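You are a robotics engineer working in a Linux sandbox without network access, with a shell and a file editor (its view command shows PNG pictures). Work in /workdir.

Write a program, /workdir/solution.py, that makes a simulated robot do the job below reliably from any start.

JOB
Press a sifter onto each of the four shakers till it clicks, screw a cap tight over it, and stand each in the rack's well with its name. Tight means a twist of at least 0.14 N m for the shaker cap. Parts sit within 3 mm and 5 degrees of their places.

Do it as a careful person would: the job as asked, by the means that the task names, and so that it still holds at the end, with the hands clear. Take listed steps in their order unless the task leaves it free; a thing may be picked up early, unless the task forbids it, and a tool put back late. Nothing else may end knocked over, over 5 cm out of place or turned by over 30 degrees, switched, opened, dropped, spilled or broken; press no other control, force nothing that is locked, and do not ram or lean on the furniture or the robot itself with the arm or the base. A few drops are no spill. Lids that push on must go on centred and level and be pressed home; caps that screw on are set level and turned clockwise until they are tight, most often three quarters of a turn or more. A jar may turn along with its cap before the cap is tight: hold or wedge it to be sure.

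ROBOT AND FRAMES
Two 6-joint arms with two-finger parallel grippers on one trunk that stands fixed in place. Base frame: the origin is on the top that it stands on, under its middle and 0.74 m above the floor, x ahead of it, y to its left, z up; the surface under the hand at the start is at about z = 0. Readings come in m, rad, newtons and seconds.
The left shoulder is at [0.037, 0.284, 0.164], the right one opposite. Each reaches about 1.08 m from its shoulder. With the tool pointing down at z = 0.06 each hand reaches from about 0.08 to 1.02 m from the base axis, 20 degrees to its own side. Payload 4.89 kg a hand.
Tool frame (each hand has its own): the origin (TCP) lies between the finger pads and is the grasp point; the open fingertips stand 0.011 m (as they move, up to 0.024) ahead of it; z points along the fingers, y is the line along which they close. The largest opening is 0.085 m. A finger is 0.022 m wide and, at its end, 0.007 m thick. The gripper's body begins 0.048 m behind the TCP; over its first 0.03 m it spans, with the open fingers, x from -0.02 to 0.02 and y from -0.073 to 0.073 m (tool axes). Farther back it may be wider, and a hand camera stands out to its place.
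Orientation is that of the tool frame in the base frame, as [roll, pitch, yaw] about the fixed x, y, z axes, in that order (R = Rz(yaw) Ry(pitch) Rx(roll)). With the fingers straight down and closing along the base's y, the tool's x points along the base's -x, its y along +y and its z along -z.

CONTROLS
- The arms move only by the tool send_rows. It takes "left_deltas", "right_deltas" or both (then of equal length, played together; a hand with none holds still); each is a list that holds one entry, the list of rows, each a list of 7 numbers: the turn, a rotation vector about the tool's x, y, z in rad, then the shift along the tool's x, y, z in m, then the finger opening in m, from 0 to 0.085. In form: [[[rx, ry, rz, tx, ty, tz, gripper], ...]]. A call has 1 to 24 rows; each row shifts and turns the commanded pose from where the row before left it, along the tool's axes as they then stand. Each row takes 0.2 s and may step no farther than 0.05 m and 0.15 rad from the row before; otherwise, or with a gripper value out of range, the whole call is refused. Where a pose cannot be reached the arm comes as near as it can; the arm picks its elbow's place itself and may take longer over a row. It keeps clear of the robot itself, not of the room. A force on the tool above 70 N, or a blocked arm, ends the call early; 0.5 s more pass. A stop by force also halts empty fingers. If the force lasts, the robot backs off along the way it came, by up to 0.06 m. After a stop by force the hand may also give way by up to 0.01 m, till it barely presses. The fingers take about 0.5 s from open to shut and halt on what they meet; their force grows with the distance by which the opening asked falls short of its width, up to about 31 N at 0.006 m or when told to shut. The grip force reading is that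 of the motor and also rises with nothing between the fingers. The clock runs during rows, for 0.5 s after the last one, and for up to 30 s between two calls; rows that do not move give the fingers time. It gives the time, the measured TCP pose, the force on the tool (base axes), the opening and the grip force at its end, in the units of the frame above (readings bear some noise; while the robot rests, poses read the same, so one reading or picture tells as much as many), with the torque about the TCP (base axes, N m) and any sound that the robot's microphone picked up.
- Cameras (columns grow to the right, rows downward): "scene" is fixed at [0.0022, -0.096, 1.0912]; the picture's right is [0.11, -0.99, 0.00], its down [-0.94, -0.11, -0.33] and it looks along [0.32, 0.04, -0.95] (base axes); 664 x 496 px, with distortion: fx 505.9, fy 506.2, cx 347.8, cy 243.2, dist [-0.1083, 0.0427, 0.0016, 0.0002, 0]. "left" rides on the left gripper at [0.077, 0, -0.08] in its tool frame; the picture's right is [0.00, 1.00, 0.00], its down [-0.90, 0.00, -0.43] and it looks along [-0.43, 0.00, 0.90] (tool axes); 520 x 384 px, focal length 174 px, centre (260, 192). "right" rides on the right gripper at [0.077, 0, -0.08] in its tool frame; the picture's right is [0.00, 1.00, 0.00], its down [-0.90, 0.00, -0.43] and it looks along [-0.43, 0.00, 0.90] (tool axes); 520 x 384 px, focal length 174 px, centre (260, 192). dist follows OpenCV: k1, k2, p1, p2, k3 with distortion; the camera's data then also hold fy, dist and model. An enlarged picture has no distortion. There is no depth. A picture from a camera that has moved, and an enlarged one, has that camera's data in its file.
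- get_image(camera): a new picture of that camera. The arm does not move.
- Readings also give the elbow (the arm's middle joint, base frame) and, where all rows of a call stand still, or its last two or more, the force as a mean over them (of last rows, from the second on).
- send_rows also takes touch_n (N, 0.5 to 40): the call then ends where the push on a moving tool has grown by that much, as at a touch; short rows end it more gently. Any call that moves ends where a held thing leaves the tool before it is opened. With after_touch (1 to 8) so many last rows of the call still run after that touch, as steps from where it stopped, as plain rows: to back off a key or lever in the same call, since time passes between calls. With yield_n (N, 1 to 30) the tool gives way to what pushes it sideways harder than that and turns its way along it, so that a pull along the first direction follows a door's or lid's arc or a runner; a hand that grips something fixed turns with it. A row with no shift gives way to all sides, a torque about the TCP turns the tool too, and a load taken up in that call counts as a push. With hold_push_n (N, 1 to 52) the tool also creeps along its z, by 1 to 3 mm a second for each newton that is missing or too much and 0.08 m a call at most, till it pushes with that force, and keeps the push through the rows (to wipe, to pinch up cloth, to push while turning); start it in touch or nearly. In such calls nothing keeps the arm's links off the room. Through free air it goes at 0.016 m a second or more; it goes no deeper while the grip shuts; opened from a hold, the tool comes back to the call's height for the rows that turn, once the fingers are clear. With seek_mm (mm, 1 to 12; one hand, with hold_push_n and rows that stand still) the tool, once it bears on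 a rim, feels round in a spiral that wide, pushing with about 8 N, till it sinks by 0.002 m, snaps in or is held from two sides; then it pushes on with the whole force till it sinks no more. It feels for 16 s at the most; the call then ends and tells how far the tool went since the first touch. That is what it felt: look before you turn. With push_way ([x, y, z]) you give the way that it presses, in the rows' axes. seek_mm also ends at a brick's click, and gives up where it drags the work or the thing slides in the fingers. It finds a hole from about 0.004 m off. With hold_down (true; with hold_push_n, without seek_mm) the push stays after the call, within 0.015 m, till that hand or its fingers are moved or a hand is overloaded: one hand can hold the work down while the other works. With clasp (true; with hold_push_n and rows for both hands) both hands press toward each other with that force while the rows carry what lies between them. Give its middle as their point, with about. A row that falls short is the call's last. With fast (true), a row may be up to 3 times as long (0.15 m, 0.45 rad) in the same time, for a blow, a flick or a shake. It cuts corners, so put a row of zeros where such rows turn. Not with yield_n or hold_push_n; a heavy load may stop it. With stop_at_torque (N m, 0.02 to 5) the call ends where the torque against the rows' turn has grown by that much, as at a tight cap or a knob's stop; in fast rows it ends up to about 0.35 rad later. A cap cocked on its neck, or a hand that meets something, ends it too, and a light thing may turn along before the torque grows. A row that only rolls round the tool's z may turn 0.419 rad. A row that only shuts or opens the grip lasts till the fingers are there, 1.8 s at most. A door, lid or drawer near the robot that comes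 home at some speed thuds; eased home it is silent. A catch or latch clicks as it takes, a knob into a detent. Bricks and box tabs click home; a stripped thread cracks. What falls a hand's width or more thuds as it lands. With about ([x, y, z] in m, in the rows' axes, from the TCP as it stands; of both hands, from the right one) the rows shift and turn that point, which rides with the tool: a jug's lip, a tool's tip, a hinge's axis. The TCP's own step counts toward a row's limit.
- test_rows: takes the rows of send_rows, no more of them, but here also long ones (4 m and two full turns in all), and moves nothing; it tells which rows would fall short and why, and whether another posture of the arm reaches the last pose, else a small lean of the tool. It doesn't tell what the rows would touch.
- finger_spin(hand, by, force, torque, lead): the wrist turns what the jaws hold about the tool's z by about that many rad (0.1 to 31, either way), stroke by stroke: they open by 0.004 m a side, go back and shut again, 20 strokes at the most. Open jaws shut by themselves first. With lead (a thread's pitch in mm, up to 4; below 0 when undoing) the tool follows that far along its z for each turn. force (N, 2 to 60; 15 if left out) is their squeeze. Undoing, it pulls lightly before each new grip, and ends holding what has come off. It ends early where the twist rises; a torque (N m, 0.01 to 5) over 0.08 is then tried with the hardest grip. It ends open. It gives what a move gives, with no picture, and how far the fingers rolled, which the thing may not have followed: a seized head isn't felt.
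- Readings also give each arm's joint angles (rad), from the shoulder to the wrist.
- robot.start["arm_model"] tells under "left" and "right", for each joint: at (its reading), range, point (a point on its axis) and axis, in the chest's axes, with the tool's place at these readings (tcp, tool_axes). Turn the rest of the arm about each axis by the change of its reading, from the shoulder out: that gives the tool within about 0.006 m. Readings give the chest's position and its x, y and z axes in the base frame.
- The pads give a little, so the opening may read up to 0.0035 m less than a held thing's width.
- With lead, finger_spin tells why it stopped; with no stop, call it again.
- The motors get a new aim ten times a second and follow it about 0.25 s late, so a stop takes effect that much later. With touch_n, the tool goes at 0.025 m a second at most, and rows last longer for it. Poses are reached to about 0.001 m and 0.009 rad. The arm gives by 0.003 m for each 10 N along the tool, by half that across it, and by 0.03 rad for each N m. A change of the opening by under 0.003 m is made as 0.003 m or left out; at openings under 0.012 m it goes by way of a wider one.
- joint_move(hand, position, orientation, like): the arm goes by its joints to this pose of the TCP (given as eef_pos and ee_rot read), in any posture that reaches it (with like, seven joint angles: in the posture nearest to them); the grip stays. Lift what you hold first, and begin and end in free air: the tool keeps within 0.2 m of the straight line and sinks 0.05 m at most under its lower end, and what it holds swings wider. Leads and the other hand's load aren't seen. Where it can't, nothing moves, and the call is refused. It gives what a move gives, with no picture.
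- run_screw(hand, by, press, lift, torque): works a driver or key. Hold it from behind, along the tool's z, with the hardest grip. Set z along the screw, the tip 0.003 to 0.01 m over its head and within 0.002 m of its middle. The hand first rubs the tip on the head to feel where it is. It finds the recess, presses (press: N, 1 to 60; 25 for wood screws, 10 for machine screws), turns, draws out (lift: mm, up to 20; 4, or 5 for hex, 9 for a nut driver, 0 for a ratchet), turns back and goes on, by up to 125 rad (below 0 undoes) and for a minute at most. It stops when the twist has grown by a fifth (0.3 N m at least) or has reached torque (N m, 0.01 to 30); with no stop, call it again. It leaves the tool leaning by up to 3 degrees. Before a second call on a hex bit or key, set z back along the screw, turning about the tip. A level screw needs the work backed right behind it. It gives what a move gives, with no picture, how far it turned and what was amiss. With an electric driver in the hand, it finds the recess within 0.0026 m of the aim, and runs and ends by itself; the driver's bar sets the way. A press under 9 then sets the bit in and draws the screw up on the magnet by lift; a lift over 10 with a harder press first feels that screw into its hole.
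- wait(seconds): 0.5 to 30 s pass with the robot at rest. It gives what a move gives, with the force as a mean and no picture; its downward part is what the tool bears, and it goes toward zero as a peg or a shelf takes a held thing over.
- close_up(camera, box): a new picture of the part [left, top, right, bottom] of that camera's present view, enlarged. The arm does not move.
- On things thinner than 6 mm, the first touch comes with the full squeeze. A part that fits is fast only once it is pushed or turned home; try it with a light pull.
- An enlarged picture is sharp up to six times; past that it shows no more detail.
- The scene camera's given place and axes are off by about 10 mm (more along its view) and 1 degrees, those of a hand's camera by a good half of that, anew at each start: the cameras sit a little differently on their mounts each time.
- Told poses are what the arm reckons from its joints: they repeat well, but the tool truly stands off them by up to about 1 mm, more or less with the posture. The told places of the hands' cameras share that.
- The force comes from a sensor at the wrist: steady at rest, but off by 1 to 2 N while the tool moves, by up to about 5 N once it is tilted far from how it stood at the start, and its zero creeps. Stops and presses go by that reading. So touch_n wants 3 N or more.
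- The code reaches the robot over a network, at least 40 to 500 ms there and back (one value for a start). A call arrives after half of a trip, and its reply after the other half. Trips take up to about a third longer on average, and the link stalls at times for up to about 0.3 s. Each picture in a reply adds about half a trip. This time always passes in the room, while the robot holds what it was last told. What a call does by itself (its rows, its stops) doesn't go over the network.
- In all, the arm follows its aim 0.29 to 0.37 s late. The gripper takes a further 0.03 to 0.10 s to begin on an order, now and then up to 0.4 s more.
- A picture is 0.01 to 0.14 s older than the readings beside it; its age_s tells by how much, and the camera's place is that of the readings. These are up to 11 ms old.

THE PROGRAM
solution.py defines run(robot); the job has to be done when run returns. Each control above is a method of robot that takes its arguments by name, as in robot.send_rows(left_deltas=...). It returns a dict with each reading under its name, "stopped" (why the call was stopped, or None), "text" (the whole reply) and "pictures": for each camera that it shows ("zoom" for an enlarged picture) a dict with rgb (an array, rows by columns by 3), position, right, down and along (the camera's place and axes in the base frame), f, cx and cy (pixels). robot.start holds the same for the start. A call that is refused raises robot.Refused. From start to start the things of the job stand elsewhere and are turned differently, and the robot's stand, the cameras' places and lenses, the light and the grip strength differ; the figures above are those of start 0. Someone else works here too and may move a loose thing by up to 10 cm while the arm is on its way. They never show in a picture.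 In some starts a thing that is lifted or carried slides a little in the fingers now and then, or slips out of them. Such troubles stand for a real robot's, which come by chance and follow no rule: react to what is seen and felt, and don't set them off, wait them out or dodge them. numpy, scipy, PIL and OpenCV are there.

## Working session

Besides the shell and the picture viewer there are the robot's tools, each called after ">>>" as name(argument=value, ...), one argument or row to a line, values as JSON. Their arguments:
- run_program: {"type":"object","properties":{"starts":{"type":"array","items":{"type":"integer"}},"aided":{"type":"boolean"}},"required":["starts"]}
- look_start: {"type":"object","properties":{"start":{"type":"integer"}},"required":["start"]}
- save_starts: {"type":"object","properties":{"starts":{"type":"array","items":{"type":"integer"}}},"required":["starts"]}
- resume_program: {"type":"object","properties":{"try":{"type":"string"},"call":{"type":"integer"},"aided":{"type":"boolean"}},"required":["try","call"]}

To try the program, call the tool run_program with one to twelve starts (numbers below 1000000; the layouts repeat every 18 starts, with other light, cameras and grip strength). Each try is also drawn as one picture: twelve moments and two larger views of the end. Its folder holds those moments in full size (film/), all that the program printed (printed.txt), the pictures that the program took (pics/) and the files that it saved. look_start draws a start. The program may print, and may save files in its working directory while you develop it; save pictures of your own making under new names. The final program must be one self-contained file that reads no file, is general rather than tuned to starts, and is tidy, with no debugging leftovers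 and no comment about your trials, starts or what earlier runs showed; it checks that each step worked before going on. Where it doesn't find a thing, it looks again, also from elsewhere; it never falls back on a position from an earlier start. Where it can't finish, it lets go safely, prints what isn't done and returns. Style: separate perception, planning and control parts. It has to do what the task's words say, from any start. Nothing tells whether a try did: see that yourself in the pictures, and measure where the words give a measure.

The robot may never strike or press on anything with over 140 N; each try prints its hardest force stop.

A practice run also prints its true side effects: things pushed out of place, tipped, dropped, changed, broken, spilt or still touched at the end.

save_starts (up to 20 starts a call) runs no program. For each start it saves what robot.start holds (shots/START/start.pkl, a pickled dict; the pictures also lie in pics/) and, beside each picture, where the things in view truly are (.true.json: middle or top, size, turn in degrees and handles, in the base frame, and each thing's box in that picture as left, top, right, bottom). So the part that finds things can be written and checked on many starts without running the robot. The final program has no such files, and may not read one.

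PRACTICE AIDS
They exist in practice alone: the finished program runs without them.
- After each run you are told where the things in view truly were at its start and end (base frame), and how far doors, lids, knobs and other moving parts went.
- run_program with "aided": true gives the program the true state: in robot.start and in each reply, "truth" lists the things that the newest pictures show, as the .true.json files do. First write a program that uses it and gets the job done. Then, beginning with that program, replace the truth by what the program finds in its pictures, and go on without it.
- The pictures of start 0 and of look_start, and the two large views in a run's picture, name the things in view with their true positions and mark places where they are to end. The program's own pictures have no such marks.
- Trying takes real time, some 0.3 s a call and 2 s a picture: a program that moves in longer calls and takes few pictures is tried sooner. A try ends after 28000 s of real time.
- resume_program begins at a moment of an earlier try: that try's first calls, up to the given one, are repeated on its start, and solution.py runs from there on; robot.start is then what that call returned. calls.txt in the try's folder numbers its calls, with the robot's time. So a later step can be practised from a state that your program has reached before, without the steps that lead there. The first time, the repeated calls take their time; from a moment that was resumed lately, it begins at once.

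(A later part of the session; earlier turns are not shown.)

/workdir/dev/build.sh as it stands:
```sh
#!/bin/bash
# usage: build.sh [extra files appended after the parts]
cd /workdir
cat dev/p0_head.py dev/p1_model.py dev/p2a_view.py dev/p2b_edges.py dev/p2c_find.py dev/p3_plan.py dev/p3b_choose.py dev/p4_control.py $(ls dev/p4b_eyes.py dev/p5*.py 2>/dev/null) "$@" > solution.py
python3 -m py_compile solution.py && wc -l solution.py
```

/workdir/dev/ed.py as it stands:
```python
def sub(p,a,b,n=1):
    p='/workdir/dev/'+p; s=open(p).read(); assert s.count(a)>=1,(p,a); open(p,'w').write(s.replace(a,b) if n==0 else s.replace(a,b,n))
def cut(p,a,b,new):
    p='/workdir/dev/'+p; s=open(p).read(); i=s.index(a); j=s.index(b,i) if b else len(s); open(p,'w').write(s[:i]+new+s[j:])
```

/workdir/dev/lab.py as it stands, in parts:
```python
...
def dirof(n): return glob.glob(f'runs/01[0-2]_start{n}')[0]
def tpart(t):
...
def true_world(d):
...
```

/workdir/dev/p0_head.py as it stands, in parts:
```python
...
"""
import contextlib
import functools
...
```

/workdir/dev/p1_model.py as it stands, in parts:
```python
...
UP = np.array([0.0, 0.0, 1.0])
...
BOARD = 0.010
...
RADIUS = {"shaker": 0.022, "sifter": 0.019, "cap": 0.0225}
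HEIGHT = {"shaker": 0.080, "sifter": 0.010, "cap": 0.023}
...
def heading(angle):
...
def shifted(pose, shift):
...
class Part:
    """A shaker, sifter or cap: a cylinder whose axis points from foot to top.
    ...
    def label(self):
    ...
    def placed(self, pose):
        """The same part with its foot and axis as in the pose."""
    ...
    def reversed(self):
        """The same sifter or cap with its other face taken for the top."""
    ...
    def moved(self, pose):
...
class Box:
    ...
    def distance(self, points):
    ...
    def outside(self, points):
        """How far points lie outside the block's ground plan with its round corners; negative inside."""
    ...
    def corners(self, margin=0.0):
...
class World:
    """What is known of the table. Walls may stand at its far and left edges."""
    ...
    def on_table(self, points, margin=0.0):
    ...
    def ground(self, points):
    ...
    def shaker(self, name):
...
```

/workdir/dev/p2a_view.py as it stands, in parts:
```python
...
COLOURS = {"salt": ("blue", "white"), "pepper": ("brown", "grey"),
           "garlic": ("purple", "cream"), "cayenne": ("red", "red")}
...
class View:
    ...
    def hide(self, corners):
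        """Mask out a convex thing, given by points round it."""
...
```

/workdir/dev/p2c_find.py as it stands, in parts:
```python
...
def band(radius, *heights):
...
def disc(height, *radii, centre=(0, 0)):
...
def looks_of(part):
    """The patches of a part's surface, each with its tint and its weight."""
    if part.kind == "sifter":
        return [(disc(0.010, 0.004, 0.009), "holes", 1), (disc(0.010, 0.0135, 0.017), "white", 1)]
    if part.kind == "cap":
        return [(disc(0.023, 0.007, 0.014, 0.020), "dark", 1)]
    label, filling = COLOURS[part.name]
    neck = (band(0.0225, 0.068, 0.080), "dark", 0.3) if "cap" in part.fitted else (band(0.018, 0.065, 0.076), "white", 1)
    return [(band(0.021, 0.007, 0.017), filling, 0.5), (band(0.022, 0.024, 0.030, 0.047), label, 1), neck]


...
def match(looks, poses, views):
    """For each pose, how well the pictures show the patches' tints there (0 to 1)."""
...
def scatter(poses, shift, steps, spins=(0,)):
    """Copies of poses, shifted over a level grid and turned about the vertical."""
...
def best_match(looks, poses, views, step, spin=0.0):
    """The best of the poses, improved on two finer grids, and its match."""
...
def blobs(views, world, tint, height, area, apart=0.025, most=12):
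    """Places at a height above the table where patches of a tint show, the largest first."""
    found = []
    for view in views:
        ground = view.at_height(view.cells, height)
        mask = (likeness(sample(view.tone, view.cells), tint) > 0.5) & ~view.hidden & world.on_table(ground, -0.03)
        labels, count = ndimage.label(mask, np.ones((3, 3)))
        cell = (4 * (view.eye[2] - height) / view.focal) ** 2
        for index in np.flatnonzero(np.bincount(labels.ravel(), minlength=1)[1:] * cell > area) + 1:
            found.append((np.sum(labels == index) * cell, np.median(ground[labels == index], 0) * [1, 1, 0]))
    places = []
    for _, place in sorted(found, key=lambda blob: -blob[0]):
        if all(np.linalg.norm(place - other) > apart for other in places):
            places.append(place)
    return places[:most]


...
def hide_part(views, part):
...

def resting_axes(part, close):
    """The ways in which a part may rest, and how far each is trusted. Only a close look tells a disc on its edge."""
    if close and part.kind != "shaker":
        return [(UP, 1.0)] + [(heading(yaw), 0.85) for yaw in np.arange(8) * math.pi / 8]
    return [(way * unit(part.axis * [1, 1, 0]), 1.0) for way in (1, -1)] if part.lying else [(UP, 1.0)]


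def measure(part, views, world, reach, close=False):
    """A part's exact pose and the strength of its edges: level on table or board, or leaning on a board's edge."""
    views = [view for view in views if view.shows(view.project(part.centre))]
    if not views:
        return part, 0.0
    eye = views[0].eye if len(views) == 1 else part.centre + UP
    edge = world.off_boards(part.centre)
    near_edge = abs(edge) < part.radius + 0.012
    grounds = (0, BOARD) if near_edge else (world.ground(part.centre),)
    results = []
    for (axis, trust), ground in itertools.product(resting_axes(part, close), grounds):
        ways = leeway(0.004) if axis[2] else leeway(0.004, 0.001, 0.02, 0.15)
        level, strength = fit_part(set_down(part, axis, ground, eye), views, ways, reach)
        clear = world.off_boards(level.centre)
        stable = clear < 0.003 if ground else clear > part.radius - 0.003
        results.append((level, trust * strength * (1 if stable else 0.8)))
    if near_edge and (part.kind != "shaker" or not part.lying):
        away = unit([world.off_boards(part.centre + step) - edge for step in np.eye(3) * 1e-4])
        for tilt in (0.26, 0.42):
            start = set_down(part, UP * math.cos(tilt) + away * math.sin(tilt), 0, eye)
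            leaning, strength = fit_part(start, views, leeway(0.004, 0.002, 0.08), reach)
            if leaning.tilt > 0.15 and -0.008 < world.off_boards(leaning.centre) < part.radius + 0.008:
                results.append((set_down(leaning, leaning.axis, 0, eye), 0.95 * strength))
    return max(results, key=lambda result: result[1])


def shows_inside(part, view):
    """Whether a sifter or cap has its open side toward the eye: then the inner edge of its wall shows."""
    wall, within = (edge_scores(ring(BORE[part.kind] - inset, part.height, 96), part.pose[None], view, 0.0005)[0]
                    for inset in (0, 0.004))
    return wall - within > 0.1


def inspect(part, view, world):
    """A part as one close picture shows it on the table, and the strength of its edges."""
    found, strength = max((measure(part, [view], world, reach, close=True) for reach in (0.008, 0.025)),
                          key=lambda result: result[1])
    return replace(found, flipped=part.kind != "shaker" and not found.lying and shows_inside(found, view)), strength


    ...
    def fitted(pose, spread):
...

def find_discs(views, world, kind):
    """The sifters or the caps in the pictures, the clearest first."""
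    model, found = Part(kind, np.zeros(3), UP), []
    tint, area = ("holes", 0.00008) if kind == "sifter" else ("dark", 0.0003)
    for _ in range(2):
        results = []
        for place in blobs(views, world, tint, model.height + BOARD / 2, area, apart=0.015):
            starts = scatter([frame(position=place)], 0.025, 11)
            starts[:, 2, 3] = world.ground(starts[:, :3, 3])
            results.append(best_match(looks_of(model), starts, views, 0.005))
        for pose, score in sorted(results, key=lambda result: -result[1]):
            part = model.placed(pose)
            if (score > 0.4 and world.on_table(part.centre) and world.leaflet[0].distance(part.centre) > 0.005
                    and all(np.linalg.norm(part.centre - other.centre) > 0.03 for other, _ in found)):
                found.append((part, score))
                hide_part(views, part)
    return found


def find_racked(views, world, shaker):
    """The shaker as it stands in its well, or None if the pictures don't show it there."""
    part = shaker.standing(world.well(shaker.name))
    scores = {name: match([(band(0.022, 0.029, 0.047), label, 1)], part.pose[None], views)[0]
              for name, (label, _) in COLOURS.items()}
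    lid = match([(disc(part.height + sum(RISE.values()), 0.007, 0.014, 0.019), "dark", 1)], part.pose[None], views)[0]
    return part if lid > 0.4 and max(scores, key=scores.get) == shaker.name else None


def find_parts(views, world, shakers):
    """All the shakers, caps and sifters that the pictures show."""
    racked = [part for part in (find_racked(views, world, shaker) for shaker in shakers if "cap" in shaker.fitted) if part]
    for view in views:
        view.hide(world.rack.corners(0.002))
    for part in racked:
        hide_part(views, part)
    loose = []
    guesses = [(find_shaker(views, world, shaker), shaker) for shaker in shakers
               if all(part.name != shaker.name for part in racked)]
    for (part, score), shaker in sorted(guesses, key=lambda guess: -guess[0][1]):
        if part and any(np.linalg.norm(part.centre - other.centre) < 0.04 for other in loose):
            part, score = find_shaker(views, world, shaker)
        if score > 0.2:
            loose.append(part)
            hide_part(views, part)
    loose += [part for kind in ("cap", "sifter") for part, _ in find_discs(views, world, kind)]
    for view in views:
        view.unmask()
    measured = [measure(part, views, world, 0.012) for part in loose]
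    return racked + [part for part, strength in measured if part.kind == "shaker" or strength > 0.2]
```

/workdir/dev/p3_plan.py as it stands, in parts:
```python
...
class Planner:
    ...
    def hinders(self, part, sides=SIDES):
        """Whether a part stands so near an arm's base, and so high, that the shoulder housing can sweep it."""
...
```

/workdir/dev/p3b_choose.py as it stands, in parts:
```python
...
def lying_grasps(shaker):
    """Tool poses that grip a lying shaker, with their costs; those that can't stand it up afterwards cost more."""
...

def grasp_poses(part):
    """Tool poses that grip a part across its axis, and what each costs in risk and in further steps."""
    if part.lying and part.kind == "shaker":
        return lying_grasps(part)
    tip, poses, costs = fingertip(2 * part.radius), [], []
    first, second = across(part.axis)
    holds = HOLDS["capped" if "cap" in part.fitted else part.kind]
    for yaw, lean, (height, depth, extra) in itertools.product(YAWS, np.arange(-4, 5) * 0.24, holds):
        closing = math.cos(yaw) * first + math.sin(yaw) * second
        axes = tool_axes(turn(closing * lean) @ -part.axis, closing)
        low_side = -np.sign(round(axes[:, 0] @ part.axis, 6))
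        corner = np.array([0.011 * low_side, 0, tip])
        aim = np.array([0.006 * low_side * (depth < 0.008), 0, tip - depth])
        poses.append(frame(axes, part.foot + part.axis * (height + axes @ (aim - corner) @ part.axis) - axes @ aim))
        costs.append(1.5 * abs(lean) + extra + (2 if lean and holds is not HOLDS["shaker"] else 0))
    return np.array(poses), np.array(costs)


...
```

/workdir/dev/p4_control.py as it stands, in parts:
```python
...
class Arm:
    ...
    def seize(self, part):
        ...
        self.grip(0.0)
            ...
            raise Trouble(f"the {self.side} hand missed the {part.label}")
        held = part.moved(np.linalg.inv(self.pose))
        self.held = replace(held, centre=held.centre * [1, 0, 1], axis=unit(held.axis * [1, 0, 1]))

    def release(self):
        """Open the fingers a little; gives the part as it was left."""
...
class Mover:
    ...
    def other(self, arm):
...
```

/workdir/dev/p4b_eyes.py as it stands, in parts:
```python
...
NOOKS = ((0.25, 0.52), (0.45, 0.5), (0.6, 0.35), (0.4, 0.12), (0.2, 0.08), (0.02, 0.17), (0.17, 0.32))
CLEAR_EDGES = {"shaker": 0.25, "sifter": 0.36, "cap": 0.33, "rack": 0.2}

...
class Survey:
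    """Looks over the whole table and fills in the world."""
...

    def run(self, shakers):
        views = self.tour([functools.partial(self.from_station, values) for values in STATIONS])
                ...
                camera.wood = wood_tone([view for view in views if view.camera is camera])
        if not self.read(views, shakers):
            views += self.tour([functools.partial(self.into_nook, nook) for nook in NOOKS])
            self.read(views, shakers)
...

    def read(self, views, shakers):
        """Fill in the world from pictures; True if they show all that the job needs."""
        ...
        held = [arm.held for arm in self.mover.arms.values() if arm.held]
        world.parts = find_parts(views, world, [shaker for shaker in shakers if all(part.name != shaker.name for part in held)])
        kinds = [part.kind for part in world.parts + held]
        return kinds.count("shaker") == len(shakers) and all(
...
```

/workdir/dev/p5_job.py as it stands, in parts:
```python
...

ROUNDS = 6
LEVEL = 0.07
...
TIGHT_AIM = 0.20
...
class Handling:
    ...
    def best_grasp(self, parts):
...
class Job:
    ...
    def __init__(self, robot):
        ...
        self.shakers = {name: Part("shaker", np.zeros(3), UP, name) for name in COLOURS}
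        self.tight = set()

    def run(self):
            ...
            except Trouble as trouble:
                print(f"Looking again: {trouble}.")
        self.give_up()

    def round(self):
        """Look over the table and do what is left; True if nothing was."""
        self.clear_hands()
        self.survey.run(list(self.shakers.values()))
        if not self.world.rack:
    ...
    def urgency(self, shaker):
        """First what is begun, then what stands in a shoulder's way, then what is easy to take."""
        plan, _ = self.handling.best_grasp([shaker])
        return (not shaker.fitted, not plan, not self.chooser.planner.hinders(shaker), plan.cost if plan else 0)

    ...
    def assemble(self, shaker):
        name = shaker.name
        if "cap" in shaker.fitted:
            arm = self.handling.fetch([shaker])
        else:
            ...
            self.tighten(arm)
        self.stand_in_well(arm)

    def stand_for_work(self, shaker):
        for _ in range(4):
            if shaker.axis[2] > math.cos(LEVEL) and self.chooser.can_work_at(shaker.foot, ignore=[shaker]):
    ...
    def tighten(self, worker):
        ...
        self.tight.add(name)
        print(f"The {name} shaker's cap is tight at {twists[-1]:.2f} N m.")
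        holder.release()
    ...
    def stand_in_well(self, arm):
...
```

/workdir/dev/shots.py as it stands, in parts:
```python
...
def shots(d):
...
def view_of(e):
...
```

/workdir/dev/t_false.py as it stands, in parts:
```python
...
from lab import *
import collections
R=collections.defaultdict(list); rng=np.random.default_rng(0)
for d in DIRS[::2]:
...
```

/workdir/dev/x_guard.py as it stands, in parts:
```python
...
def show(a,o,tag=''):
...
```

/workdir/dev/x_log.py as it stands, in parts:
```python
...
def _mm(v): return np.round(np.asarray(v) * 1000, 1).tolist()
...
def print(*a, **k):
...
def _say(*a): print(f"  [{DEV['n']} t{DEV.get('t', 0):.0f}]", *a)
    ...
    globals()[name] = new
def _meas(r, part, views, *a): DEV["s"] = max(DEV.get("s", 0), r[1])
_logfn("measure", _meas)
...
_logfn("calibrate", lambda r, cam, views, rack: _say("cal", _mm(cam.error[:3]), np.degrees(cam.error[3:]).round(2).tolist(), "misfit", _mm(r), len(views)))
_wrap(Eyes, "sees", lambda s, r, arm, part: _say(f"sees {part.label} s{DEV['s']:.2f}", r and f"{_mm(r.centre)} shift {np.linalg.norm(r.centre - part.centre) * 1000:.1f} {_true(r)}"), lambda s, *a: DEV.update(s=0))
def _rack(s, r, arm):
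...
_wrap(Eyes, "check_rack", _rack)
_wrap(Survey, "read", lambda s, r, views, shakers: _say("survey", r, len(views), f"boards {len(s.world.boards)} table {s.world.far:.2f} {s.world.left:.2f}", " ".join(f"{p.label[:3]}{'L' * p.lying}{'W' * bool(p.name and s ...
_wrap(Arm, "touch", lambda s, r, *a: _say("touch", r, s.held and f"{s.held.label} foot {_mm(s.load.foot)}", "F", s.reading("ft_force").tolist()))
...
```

```bash
cd /workdir && cat > /tmp/e.py <<'E'
exec(open('/workdir/dev/ed.py').read())
sub('p2c_find.py','return wall - within > 0.1','return wall - within > 0.07')
sub('p2c_find.py','''def resting_axes(part, close):
    """The ways in which a part may rest, and how far each is trusted. Only a close look tells a disc on its edge."""
    if close and part.kind != "shaker":''','''def resting_axes(part, thorough):
    """The ways in which a part may rest, and how far each is trusted; if thorough, discs may stand on edge too."""
    if thorough and part.kind != "shaker":''')
sub('p2c_find.py','reach, close=False):','reach, thorough):')
sub('p2c_find.py','resting_axes(part, close)','resting_axes(part, thorough)')
sub('p2c_find.py','reach, close=True)','reach, thorough=True)')
sub('p2c_find.py','''    if part.kind == "sifter":
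        return [(disc(0.010, 0.004''','''    if part.kind == "sifter" and part.lying:
        return [(np.vstack([band(0.019, 0.002, 0.008), disc(0.010, 0.015)]), "white", 1)]
    if part.kind == "sifter":
        return [(disc(0.010, 0.004''')
cut('p2c_find.py','def find_discs(','def find_racked','''def find_discs(views, world, kind, on_edge=False):
    """The sifters or the caps in the pictures, the clearest first."""
    models = [Part(kind, UP * HEIGHT[kind] / 2, UP)]
    if on_edge:
        models = [Part(kind, UP * RADIUS[kind], heading(yaw)) for yaw in np.arange(12) * math.pi / 6]
    tint, area = ("dark", 0.0003) if kind == "cap" else ("white", 0.00015) if on_edge else ("holes", 0.00008)
    model, found = models[0], []
    for _ in range(2):
        results = []
        for place in blobs(views, world, tint, 2 * model.centre[2] + BOARD / 2, area, apart=0.015):
            starts = scatter([shifted(other.pose, place) for other in models], 0.025, 11)
            starts[:, 2, 3] += world.ground(starts[:, :3, 3])
            results.append(best_match(looks_of(model), starts, views, 0.005))
        for pose, score in sorted(results, key=lambda result: -result[1]):
            part = model.placed(pose)
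            if (score > 0.4 and world.on_table(part.centre) and world.leaflet[0].distance(part.centre) > 0.005
                    and world.rack.outside(part.centre) > 0.003
                    and all(np.linalg.norm(part.centre - other.centre) > 0.03 for other in found)):
                found.append(part)
                hide_part(views, part)
    return found


''')
sub('p2c_find.py','def find_parts(views, world, shakers):\n    """All the shakers, caps and sifters that the pictures show."""','def find_parts(views, world, shakers, thorough):\n    """All the shakers, caps and sifters that the pictures show; if thorough, also discs that stand on edge."""')
sub('p2c_find.py','''    loose += [part for kind in ("cap", "sifter") for part, _ in find_discs(views, world, kind)]
''','''    loose += find_discs(views, world, "cap") + find_discs(views, world, "sifter")
    if thorough:
        loose += find_discs(views, world, "sifter", on_edge=True)
''')
sub('p2c_find.py','measure(part, views, world, 0.012) for','measure(part, views, world, 0.012, thorough) for')
sub('p4b_eyes.py','"sifter": 0.36','"sifter": 0.31')
sub('p4b_eyes.py','    def run(self, shakers):','    def run(self, shakers, thorough):')
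sub('p4b_eyes.py','''        if not self.read(views, shakers):
''','''        if not self.read(views, shakers, False) or thorough:
''')
sub('p4b_eyes.py','''            self.read(views, shakers)
''','''            if not self.read(views, shakers, False) or thorough:
                self.read(views, shakers, True)
''')
sub('p4b_eyes.py','    def read(self, views, shakers):','    def read(self, views, shakers, thorough):')
sub('p4b_eyes.py','''        world.parts = find_parts(views, world, [shaker for shaker in shakers if all(part.name != shaker.name for part in held)])
''','''        sought = [shaker for shaker in shakers if all(part.name != shaker.name for part in held)]
        world.parts = find_parts(views, world, sought, thorough)
''')
# grasp of discs on edge: from either face
sub('p3b_choose.py','''def grasp_poses(part):
    """Tool poses that grip a part across its axis, and what each costs in risk and in further steps."""
    if part.lying and part.kind == "shaker":
        return lying_grasps(part)
    tip''','''def grasp_poses(part):
    """Tool poses that grip a part across its axis, and what each costs in risk and in further steps."""
    if not part.lying:
        return top_grasps(part)
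    if part.kind == "shaker":
        return lying_grasps(part)
    return map(np.concatenate, zip(top_grasps(part), top_grasps(part.reversed())))


def top_grasps(part):
    tip''')
sub('p4_control.py','''        held = part.moved(np.linalg.inv(self.pose))
''','''        held = part.moved(np.linalg.inv(self.pose))
        if held.kind != "shaker" and held.axis[2] > 0:
            held = held.reversed()
''')
# job
sub('p5_job.py','ROUNDS = 6','ROUNDS = 14')
sub('p5_job.py','''        self.tight = set()
''','''        self.tight, self.tries, self.setbacks = set(), collections.Counter(), 0
''')
sub('p5_job.py','''                print(f"Looking again: {trouble}.")
''','''                self.setbacks += 1
                print(f"Looking again: {trouble}.")
''')
sub('p5_job.py','self.survey.run(list(self.shakers.values()))','self.survey.run(list(self.shakers.values()), thorough=self.setbacks > 2)')
sub('p5_job.py','''        """First what is begun, then what stands in a shoulder's way, then what is easy to take."""
        plan, _ = self.handling.best_grasp([shaker])
        return (not shaker.fitted, not plan, not self.chooser.planner.hinders(shaker), plan.cost if plan else 0)''','''        """First what is begun, then what stands in a shoulder's way, then what is easy; last what keeps failing."""
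        plan, _ = self.handling.best_grasp([shaker])
        return (self.tries[shaker.name] // 3, not shaker.fitted, not plan, not self.chooser.planner.hinders(shaker),
                plan.cost if plan else 0)''')
sub('p5_job.py','''        name = shaker.name
        if "cap" in shaker.fitted:''','''        name = shaker.name
        self.tries[name] += 1
        if "cap" in shaker.fitted:''')
sub('p5_job.py','''        self.stand_in_well(arm)

''','''        self.stand_in_well(arm)
        self.setbacks = 0

''')
sub('p5_job.py','''is tight at {twists[-1]:.2f} N m.")''','''is tight: it took {min(twists[-1], TIGHT_AIM):.2f} N m or more.")''')
sub('p0_head.py','import contextlib','import collections\nimport contextlib')
sub('x_log.py','lambda s, r, views, shakers: _say("survey", r,','lambda s, r, views, shakers, th: _say("survey", r, "T" * th,')
sub('x_log.py','def _meas(r, part, views, *a)','def _meas(r, part, views, *a, **k)')
sub('x_log.py','''r and f"{_mm(r.centre)} shift''','''r and f"{'FLIPPED ' * r.flipped}{_mm(r.centre)} shift''')
E
python3 /tmp/e.py; dev/build.sh; python3 dev/undef.py; cat > /tmp/a.py <<'E'
exec(open('dev/shots.py').read())
S=shots('018_start3'); W=true_world(dirof(21))
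for lo,hi in ((157,186),(157,215)):
  for th in (False,True):
    V=[view_of(e) for n,e in S.items() if lo<=n<=hi]
    for v in V: v.hide(W.leaflet[0].corners(.005))
    t=time.time(); ps=find_parts(V,W,[Part('shaker',np.zeros(3),UP,n) for n in COLOURS],th)
    print(len(V),th,f'{time.time()-t:.0f}s'," ".join(f"{p.label[:3]}{'L' * p.lying}({p.centre[0]:.3f},{p.centre[1]:.3f})" for p in ps))
E
python3 /tmp/a.py
```

```text
2320 solution.py
undefined {}
unused {}
17 False 8s cay(0.181,0.249) gar(0.280,-0.428) sal(0.468,-0.315) pep(0.427,0.324) cap(0.506,0.414) cap(0.379,-0.180) cap(0.181,-0.075) cap(0.344,-0.271) sif(0.462,0.105) sif(0.448,-0.074) sif(0.224,0.014)
17 True 20s cay(0.181,0.249) gar(0.280,-0.428) sal(0.468,-0.315) pep(0.427,0.324) cap(0.506,0.414) cap(0.379,-0.180) cap(0.181,-0.075) capL(0.345,-0.270) sif(0.462,0.105) sif(0.448,-0.074) sif(0.224,0.014) sifL(0.256,-0.150)
30 False 12s cay(0.181,0.249) gar(0.280,-0.428) sal(0.468,-0.315) pep(0.427,0.324) cap(0.506,0.415) cap(0.379,-0.180) cap(0.181,-0.075) cap(0.344,-0.271) sif(0.462,0.105) sif(0.448,-0.074) sif(0.224,0.015)
30 True 25s cay(0.181,0.249) gar(0.280,-0.428) sal(0.468,-0.315) pep(0.427,0.324) cap(0.506,0.415) cap(0.379,-0.180) cap(0.181,-0.075) capL(0.345,-0.270) sif(0.462,0.105) sif(0.448,-0.074) sif(0.224,0.015)
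```

```bash
cd /workdir; ls dev/*.py | tr '\n' ' '; cat > /tmp/a.py <<'E'
exec(open('dev/shots.py').read())
S=shots('018_start3'); W=true_world(dirof(21))
V=[view_of(e) for n,e in S.items() if 157<=n<=215]
for v in V: v.hide(W.leaflet[0].corners(.005))
ob=blobs; om=best_match
def blobs(views,world,tint,*a,**k):
    r=ob(views,world,tint,*a,**k)
    if tint=='white': print('blobs',np.round(r,2)[:,:2].tolist())
    return r
def best_match(looks,poses,*a):
    r=om(looks,poses,*a)
    if len(looks)==1 and looks[0][1]=='white': print(r[0][:2,3].round(3),round(r[1],2),end='; ')
    return r
ps=find_parts(V,W,[Part('shaker',np.zeros(3),UP,n) for n in COLOURS],True)
E
python3 /tmp/a.py
```

```text
dev/base.py dev/collect.py dev/data.py dev/ed.py dev/exp_common.py dev/gridview.py dev/lab.py dev/mont.py dev/p0_head.py dev/p1_model.py dev/p2a_view.py dev/p2b_edges.py dev/p2c_find.py dev/p3_plan.py dev/p3b_choose.py dev/p4_control.py dev/p4b_eyes.py dev/p5_job.py dev/selfcol.py dev/shots.py dev/t_cal.py dev/t_capdim.py dev/t_col.py dev/t_col2.py dev/t_dbg.py dev/t_dim.py dev/t_dir.py dev/t_disc.py dev/t_false.py dev/t_find.py dev/t_gen.py dev/t_held.py dev/t_held2.py dev/t_hold.py dev/t_meas.py dev/t_plan.py dev/t_sees.py dev/t_tint.py dev/t_why.py dev/undef.py dev/v1.py dev/v2.py dev/v3.py dev/v4.py dev/v5.py dev/x_flip.py dev/x_guard.py dev/x_log.py dev/x_sign.py 
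```

```bash
cd /workdir && sed -i 's/^ps=find_parts/import lab; lab.blobs=blobs; lab.best_match=best_match\nps=find_parts/' /tmp/a.py && python3 /tmp/a.py; echo; cat dev/t_find.py dev/t_false.py
```

```text
blobs [[0.48, 0.65], [0.57, 0.68], [0.04, 0.67], [0.27, 0.65], [0.17, 0.69], [0.73, -0.48], [0.73, -0.21], [-0.04, 0.23], [0.38, 0.67], [0.09, 0.64], [0.62, -0.56], [0.58, -0.58]]
[0.511 0.666] 0.73; [0.561 0.669] 0.88; [0.049 0.665] 0.92; [0.3   0.676] 0.3; [0.156 0.694] 0.5; [ 0.758 -0.507] 0.96; [ 0.76  -0.198] 0.98; [-0.043  0.255] 0.29; [0.394 0.666] 0.58; [0.06  0.666] 0.92; [ 0.635 -0.583] 0.83; [ 0.59  -0.593] 0.86; blobs [[0.59, 0.69], [0.03, 0.68], [0.27, 0.65], [0.62, 0.67], [0.73, -0.48], [0.73, -0.21], [0.33, 0.64], [0.18, 0.68], [-0.04, 0.23], [0.45, 0.65], [0.62, -0.56], [0.58, -0.58]]
[0.614 0.67 ] 0.89; [0.014 0.663] 0.91; [0.3   0.676] 0.3; [0.641 0.669] 0.92; [ 0.758 -0.507] 0.96; [ 0.76  -0.198] 0.98; [0.359 0.665] 0.5; [0.163 0.692] 0.71; [-0.043  0.255] 0.29; [0.423 0.665] 0.59; [ 0.635 -0.583] 0.83; [ 0.59  -0.593] 0.86; 
import sys; sys.path.insert(0,'/workdir/dev')
from lab import *
AX=pickle.load(open('dev/axes.pkl','rb'))
def yawof(p): return math.degrees(math.atan2(p[1,0],p[0,0]))
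for d in ([dirof(n) for n in sys.argv[1:]] or DIRS):
    t0=time.time()
    log,things,cams=getset(d,False); cal=pickle.load(open('dev/cal.pkl','rb'))
    tiles=[e for e in log if e['tag'][0]=='tile']; views=[e['view'] for e in tiles]
    for s in SIDES: cams[s].wood=wood_tone([e['view'] for e in tiles if e['side']==s])
    W=World(); lf=find_leaflet(views); T={t['name']:t for t in things}
    out=f"{d[14:]:>2} leaf {((lf.pose[:2,3]-np.array([-.043,0])-T['leaflet']['centre'][:2])*1000).round()} "
    for v in views: v.hide(lf.corners(0.005))
    rack,names=find_rack(views,W); out+=f"rack {((rack.pose[:2,3]-T['shaker rack']['centre'][:2])*1000).round()} {yawof(rack.pose)-90-T['shaker rack']['yaw']:.1f} {''.join(n[0] for n in names)} "
    for s in SIDES: cams[s].error=cal[d,s]
    for v in views: v.hidden=v.robot; v.hide(lf.corners(0.005))
    W.near,W.far,W.right,W.left=find_table(views); c=T['leaflet']['centre']
    out+=f"table {W.near:.2f} {W.far-c[0]-.12:.3f} {W.left-c[1]-.64:.3f} {W.right-c[1]+.64:.3f} "
    W.boards=find_boards(views)
    for b in W.boards:
        t=min((t for t in things if t['name']=='green board'),key=lambda t:np.linalg.norm(b.pose[:2,3]-t['centre'][:2]))
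        out+=f"b {((b.pose[:2,3]-t['centre'][:2])*1000).round()} {(yawof(b.pose)-t['yaw']+90)%180-90:.1f} "
    rack.pose=fit(SHAPES['rack'],rack.pose,views,leeway(.005,spin=.03),.01)[0]
    for v in views: v.hide(rack.corners(0.002))
    print(out,f'{time.time()-t0:.0f}s'); out='   '; t0=time.time()
    found=[]
    for n in COLOURS:
        p,sc=find_shaker(views,W,Part('shaker',np.zeros(3),UP,n)); found.append((p,sc))
        if p: hide_part(views,p)
    found+=find_discs(views,W,'cap')+find_discs(views,W,'sifter')
    for p,sc in found:
        if not p: out+='NONE '; continue
        t=min((t for t in things if t['size'][0]<.1 and tpart(t).label==p.label),key=lambda t:np.linalg.norm(p.centre-t['centre']))
        er=np.linalg.norm(p.centre-t['centre'])*1000
        bad=er>11 or (p.tilt>1)!=(t['tilt']>60) or (p.tilt>1 and angle_between(p.axis,AX[d,p.name])>.2)
        out+=f"{(p.name or p.kind)[:3]} {sc:.2f}/{er:.0f}"+(f"!!{p.centre.round(2)} " if bad else ' ')
    print(out,len(found),f'{time.time()-t0:.0f}s')
import sys; sys.path.insert(0,'/workdir/dev')
from lab import *
import collections
R=collections.defaultdict(list); rng=np.random.default_rng(0)
for d in DIRS[::2]:
    log,things,cams=getset(d); W=true_world(d)
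    for e in log:
        if e['tag'][0]!='part' or e['tag'][1]=='shaker rack': continue
        p=min(W.parts,key=lambda p:np.linalg.norm(p.centre-e['tag'][2]))
        if np.linalg.norm(p.centre-e['tag'][2])>.003: continue
        for off in (0,.02,.035):
            q=p.moved(frame(position=off*heading(rng.uniform(0,7))))
            f,s=measure(q,[e['view']],W,.012); ok=np.linalg.norm(f.centre-p.centre)<.004
            R[p.kind+('L' if p.lying else ''),ok].append(s)
for k in sorted(R): print(k,len(R[k]),np.percentile(R[k],[0,5,25,50,75,95,100]).round(2))
```

```bash
cd /workdir && cat > /tmp/e.py <<'E'
exec(open('/workdir/dev/ed.py').read())
sub('p2c_find.py','''& ~view.hidden & world.on_table(ground, -0.03)''','''& ~view.hidden & world.on_table(ground, margin)''')
sub('p2c_find.py','''the largest first."""
    found = []
    for view in views:
        ground''','''the largest first."""
    found, margin = [], 0.05 if tint == "white" else -0.03
    for view in views:
        ground''')
E
python3 /tmp/e.py; cat > dev/t_survey.py <<'E'
# replay the surveys of logged runs: t_survey.py thorough(0/1) RUN...
exec(open('dev/shots.py').read())
exec(open('dev/p4b_eyes.py').read())
import re,types
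from multiprocessing import Pool
TH=bool(int(sys.argv[1]))
def job(d):
    S=shots(d); out=[]; fitted={n:() for n in COLOURS}; wells=(); k=0
    for l in open(f'runs/{d}/log.txt'):
        if m:=re.match(r'\s+\[(\d+) t\d+\] == round',l): lo=int(m[1])
        if m:=re.match(r'\s+\[\d+ t\d+\] == (start_cap) (\w+)',l): fitted[m[2]]=('sifter',); cur=m[2]
        if re.match(r'\s+\[\d+ t\d+\] == tighten',l): fitted[cur]=('sifter','cap')
        if m:=re.match(r'\s+\[(\d+) t\d+\] survey',l):
            k+=1
            if k>4: break
            E=[e for n,e in S.items() if lo<n<=int(m[1]) and e['tool'][2,3]>.2]; V=[view_of(e) for e in E]
            held=[e['held'] for e in E if e['held']][:1]
            for e,v in zip(E,V):
                if e['held']: hide_part([v],e['held'].moved(e['tool'])); v.robot=v.hidden
            W=World(wells=wells); arms={i:types.SimpleNamespace(held=h) for i,h in enumerate(held)}
            sv=Survey(types.SimpleNamespace(world=W),types.SimpleNamespace(arms=arms),None); sv.calibrated=True; t=time.time()
            ok=sv.read(V,[Part('shaker',np.zeros(3),UP,n,f) for n,f in fitted.items()],TH); wells=W.wells
            T=[t for e in E for t in e['truth'] if t['size'][0]<.1]; bad=''
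            for p in W.parts:
                c=[t for t in T if tpart(t).label==p.label]
                if not c: bad+=f' ?{p.label}'; continue
                t0=min(c,key=lambda t:np.linalg.norm(p.centre-t['centre'])); er=np.linalg.norm(p.centre-t0['centre'])
                if er>.008 or p.lying!=(60<t0['tilt']<120): bad+=f" {p.label}{'L'*p.lying}{p.centre.round(3).tolist()} off {er*1000:.0f}"
            out.append(f"{d[1:]} {m[1]} v{len(V)} {'ok' if ok else 'INCOMPLETE '+' '.join(p.label[:3] for p in W.parts)}{bad}")
    return out
with Pool(2) as P: R=sum(P.map(job,[d[5:] for a in sys.argv[2:] for d in sorted(glob.glob(f'runs/{a}'))],1),[])
print('\n'.join(r for r in R if not r.endswith(' ok')),f'\n{len(R)} surveys')
E
time python3 dev/t_survey.py 1 '018*' '017*' 2>&1 | tail -40
```

```text
Still running in the background as job /tmp/bash_jobs.1000/b023a379753d (pid 5483).
```

```bash
cat /tmp/bash_jobs.1000/b023a379753d/stdout | cut -c1-260
```

```text
multiprocessing.pool.RemoteTraceback: 
"""
Traceback (most recent call last):
  File "/workdir/dev/t_survey.py", line 16, in job
    E=[e for n,e in S.items() if lo<n<=int(m[1]) and e['tool'][2,3]>.2]; V=[view_of(e) for e in E]
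                                 ^^
UnboundLocalError: cannot access local variable 'lo' where it is not associated with a value
"""

The above exception was the direct cause of the following exception:

Traceback (most recent call last):
  File "/workdir/dev/t_survey.py", line 31, in <module>
    with Pool(2) as P: R=sum(P.map(job,[d[5:] for a in sys.argv[2:] for d in sorted(glob.glob(f'runs/{a}'))],1),[])
                             ~~~~~^^^^^^^^^^^^^^^^^^^^^^^^^^^^^^^^^^^^^^^^^^^^^^^^^^^^^^^^^^^^^^^^^^^^^^^^^^^^^
UnboundLocalError: cannot access local variable 'lo' where it is not associated with a value
```

```bash
cd /workdir && sed -i 's/wells=(); k=0/wells=(); k=0; lo=0/; s/if k>4: break/if k>4 or d=="018_start3": break/' dev/t_survey.py && (nohup python3 dev/t_survey.py 1 '018*' '017*' > /tmp/survey1.txt 2>&1 &) ; dev/build.sh dev/x_log.py
```

```text
2399 solution.py
```

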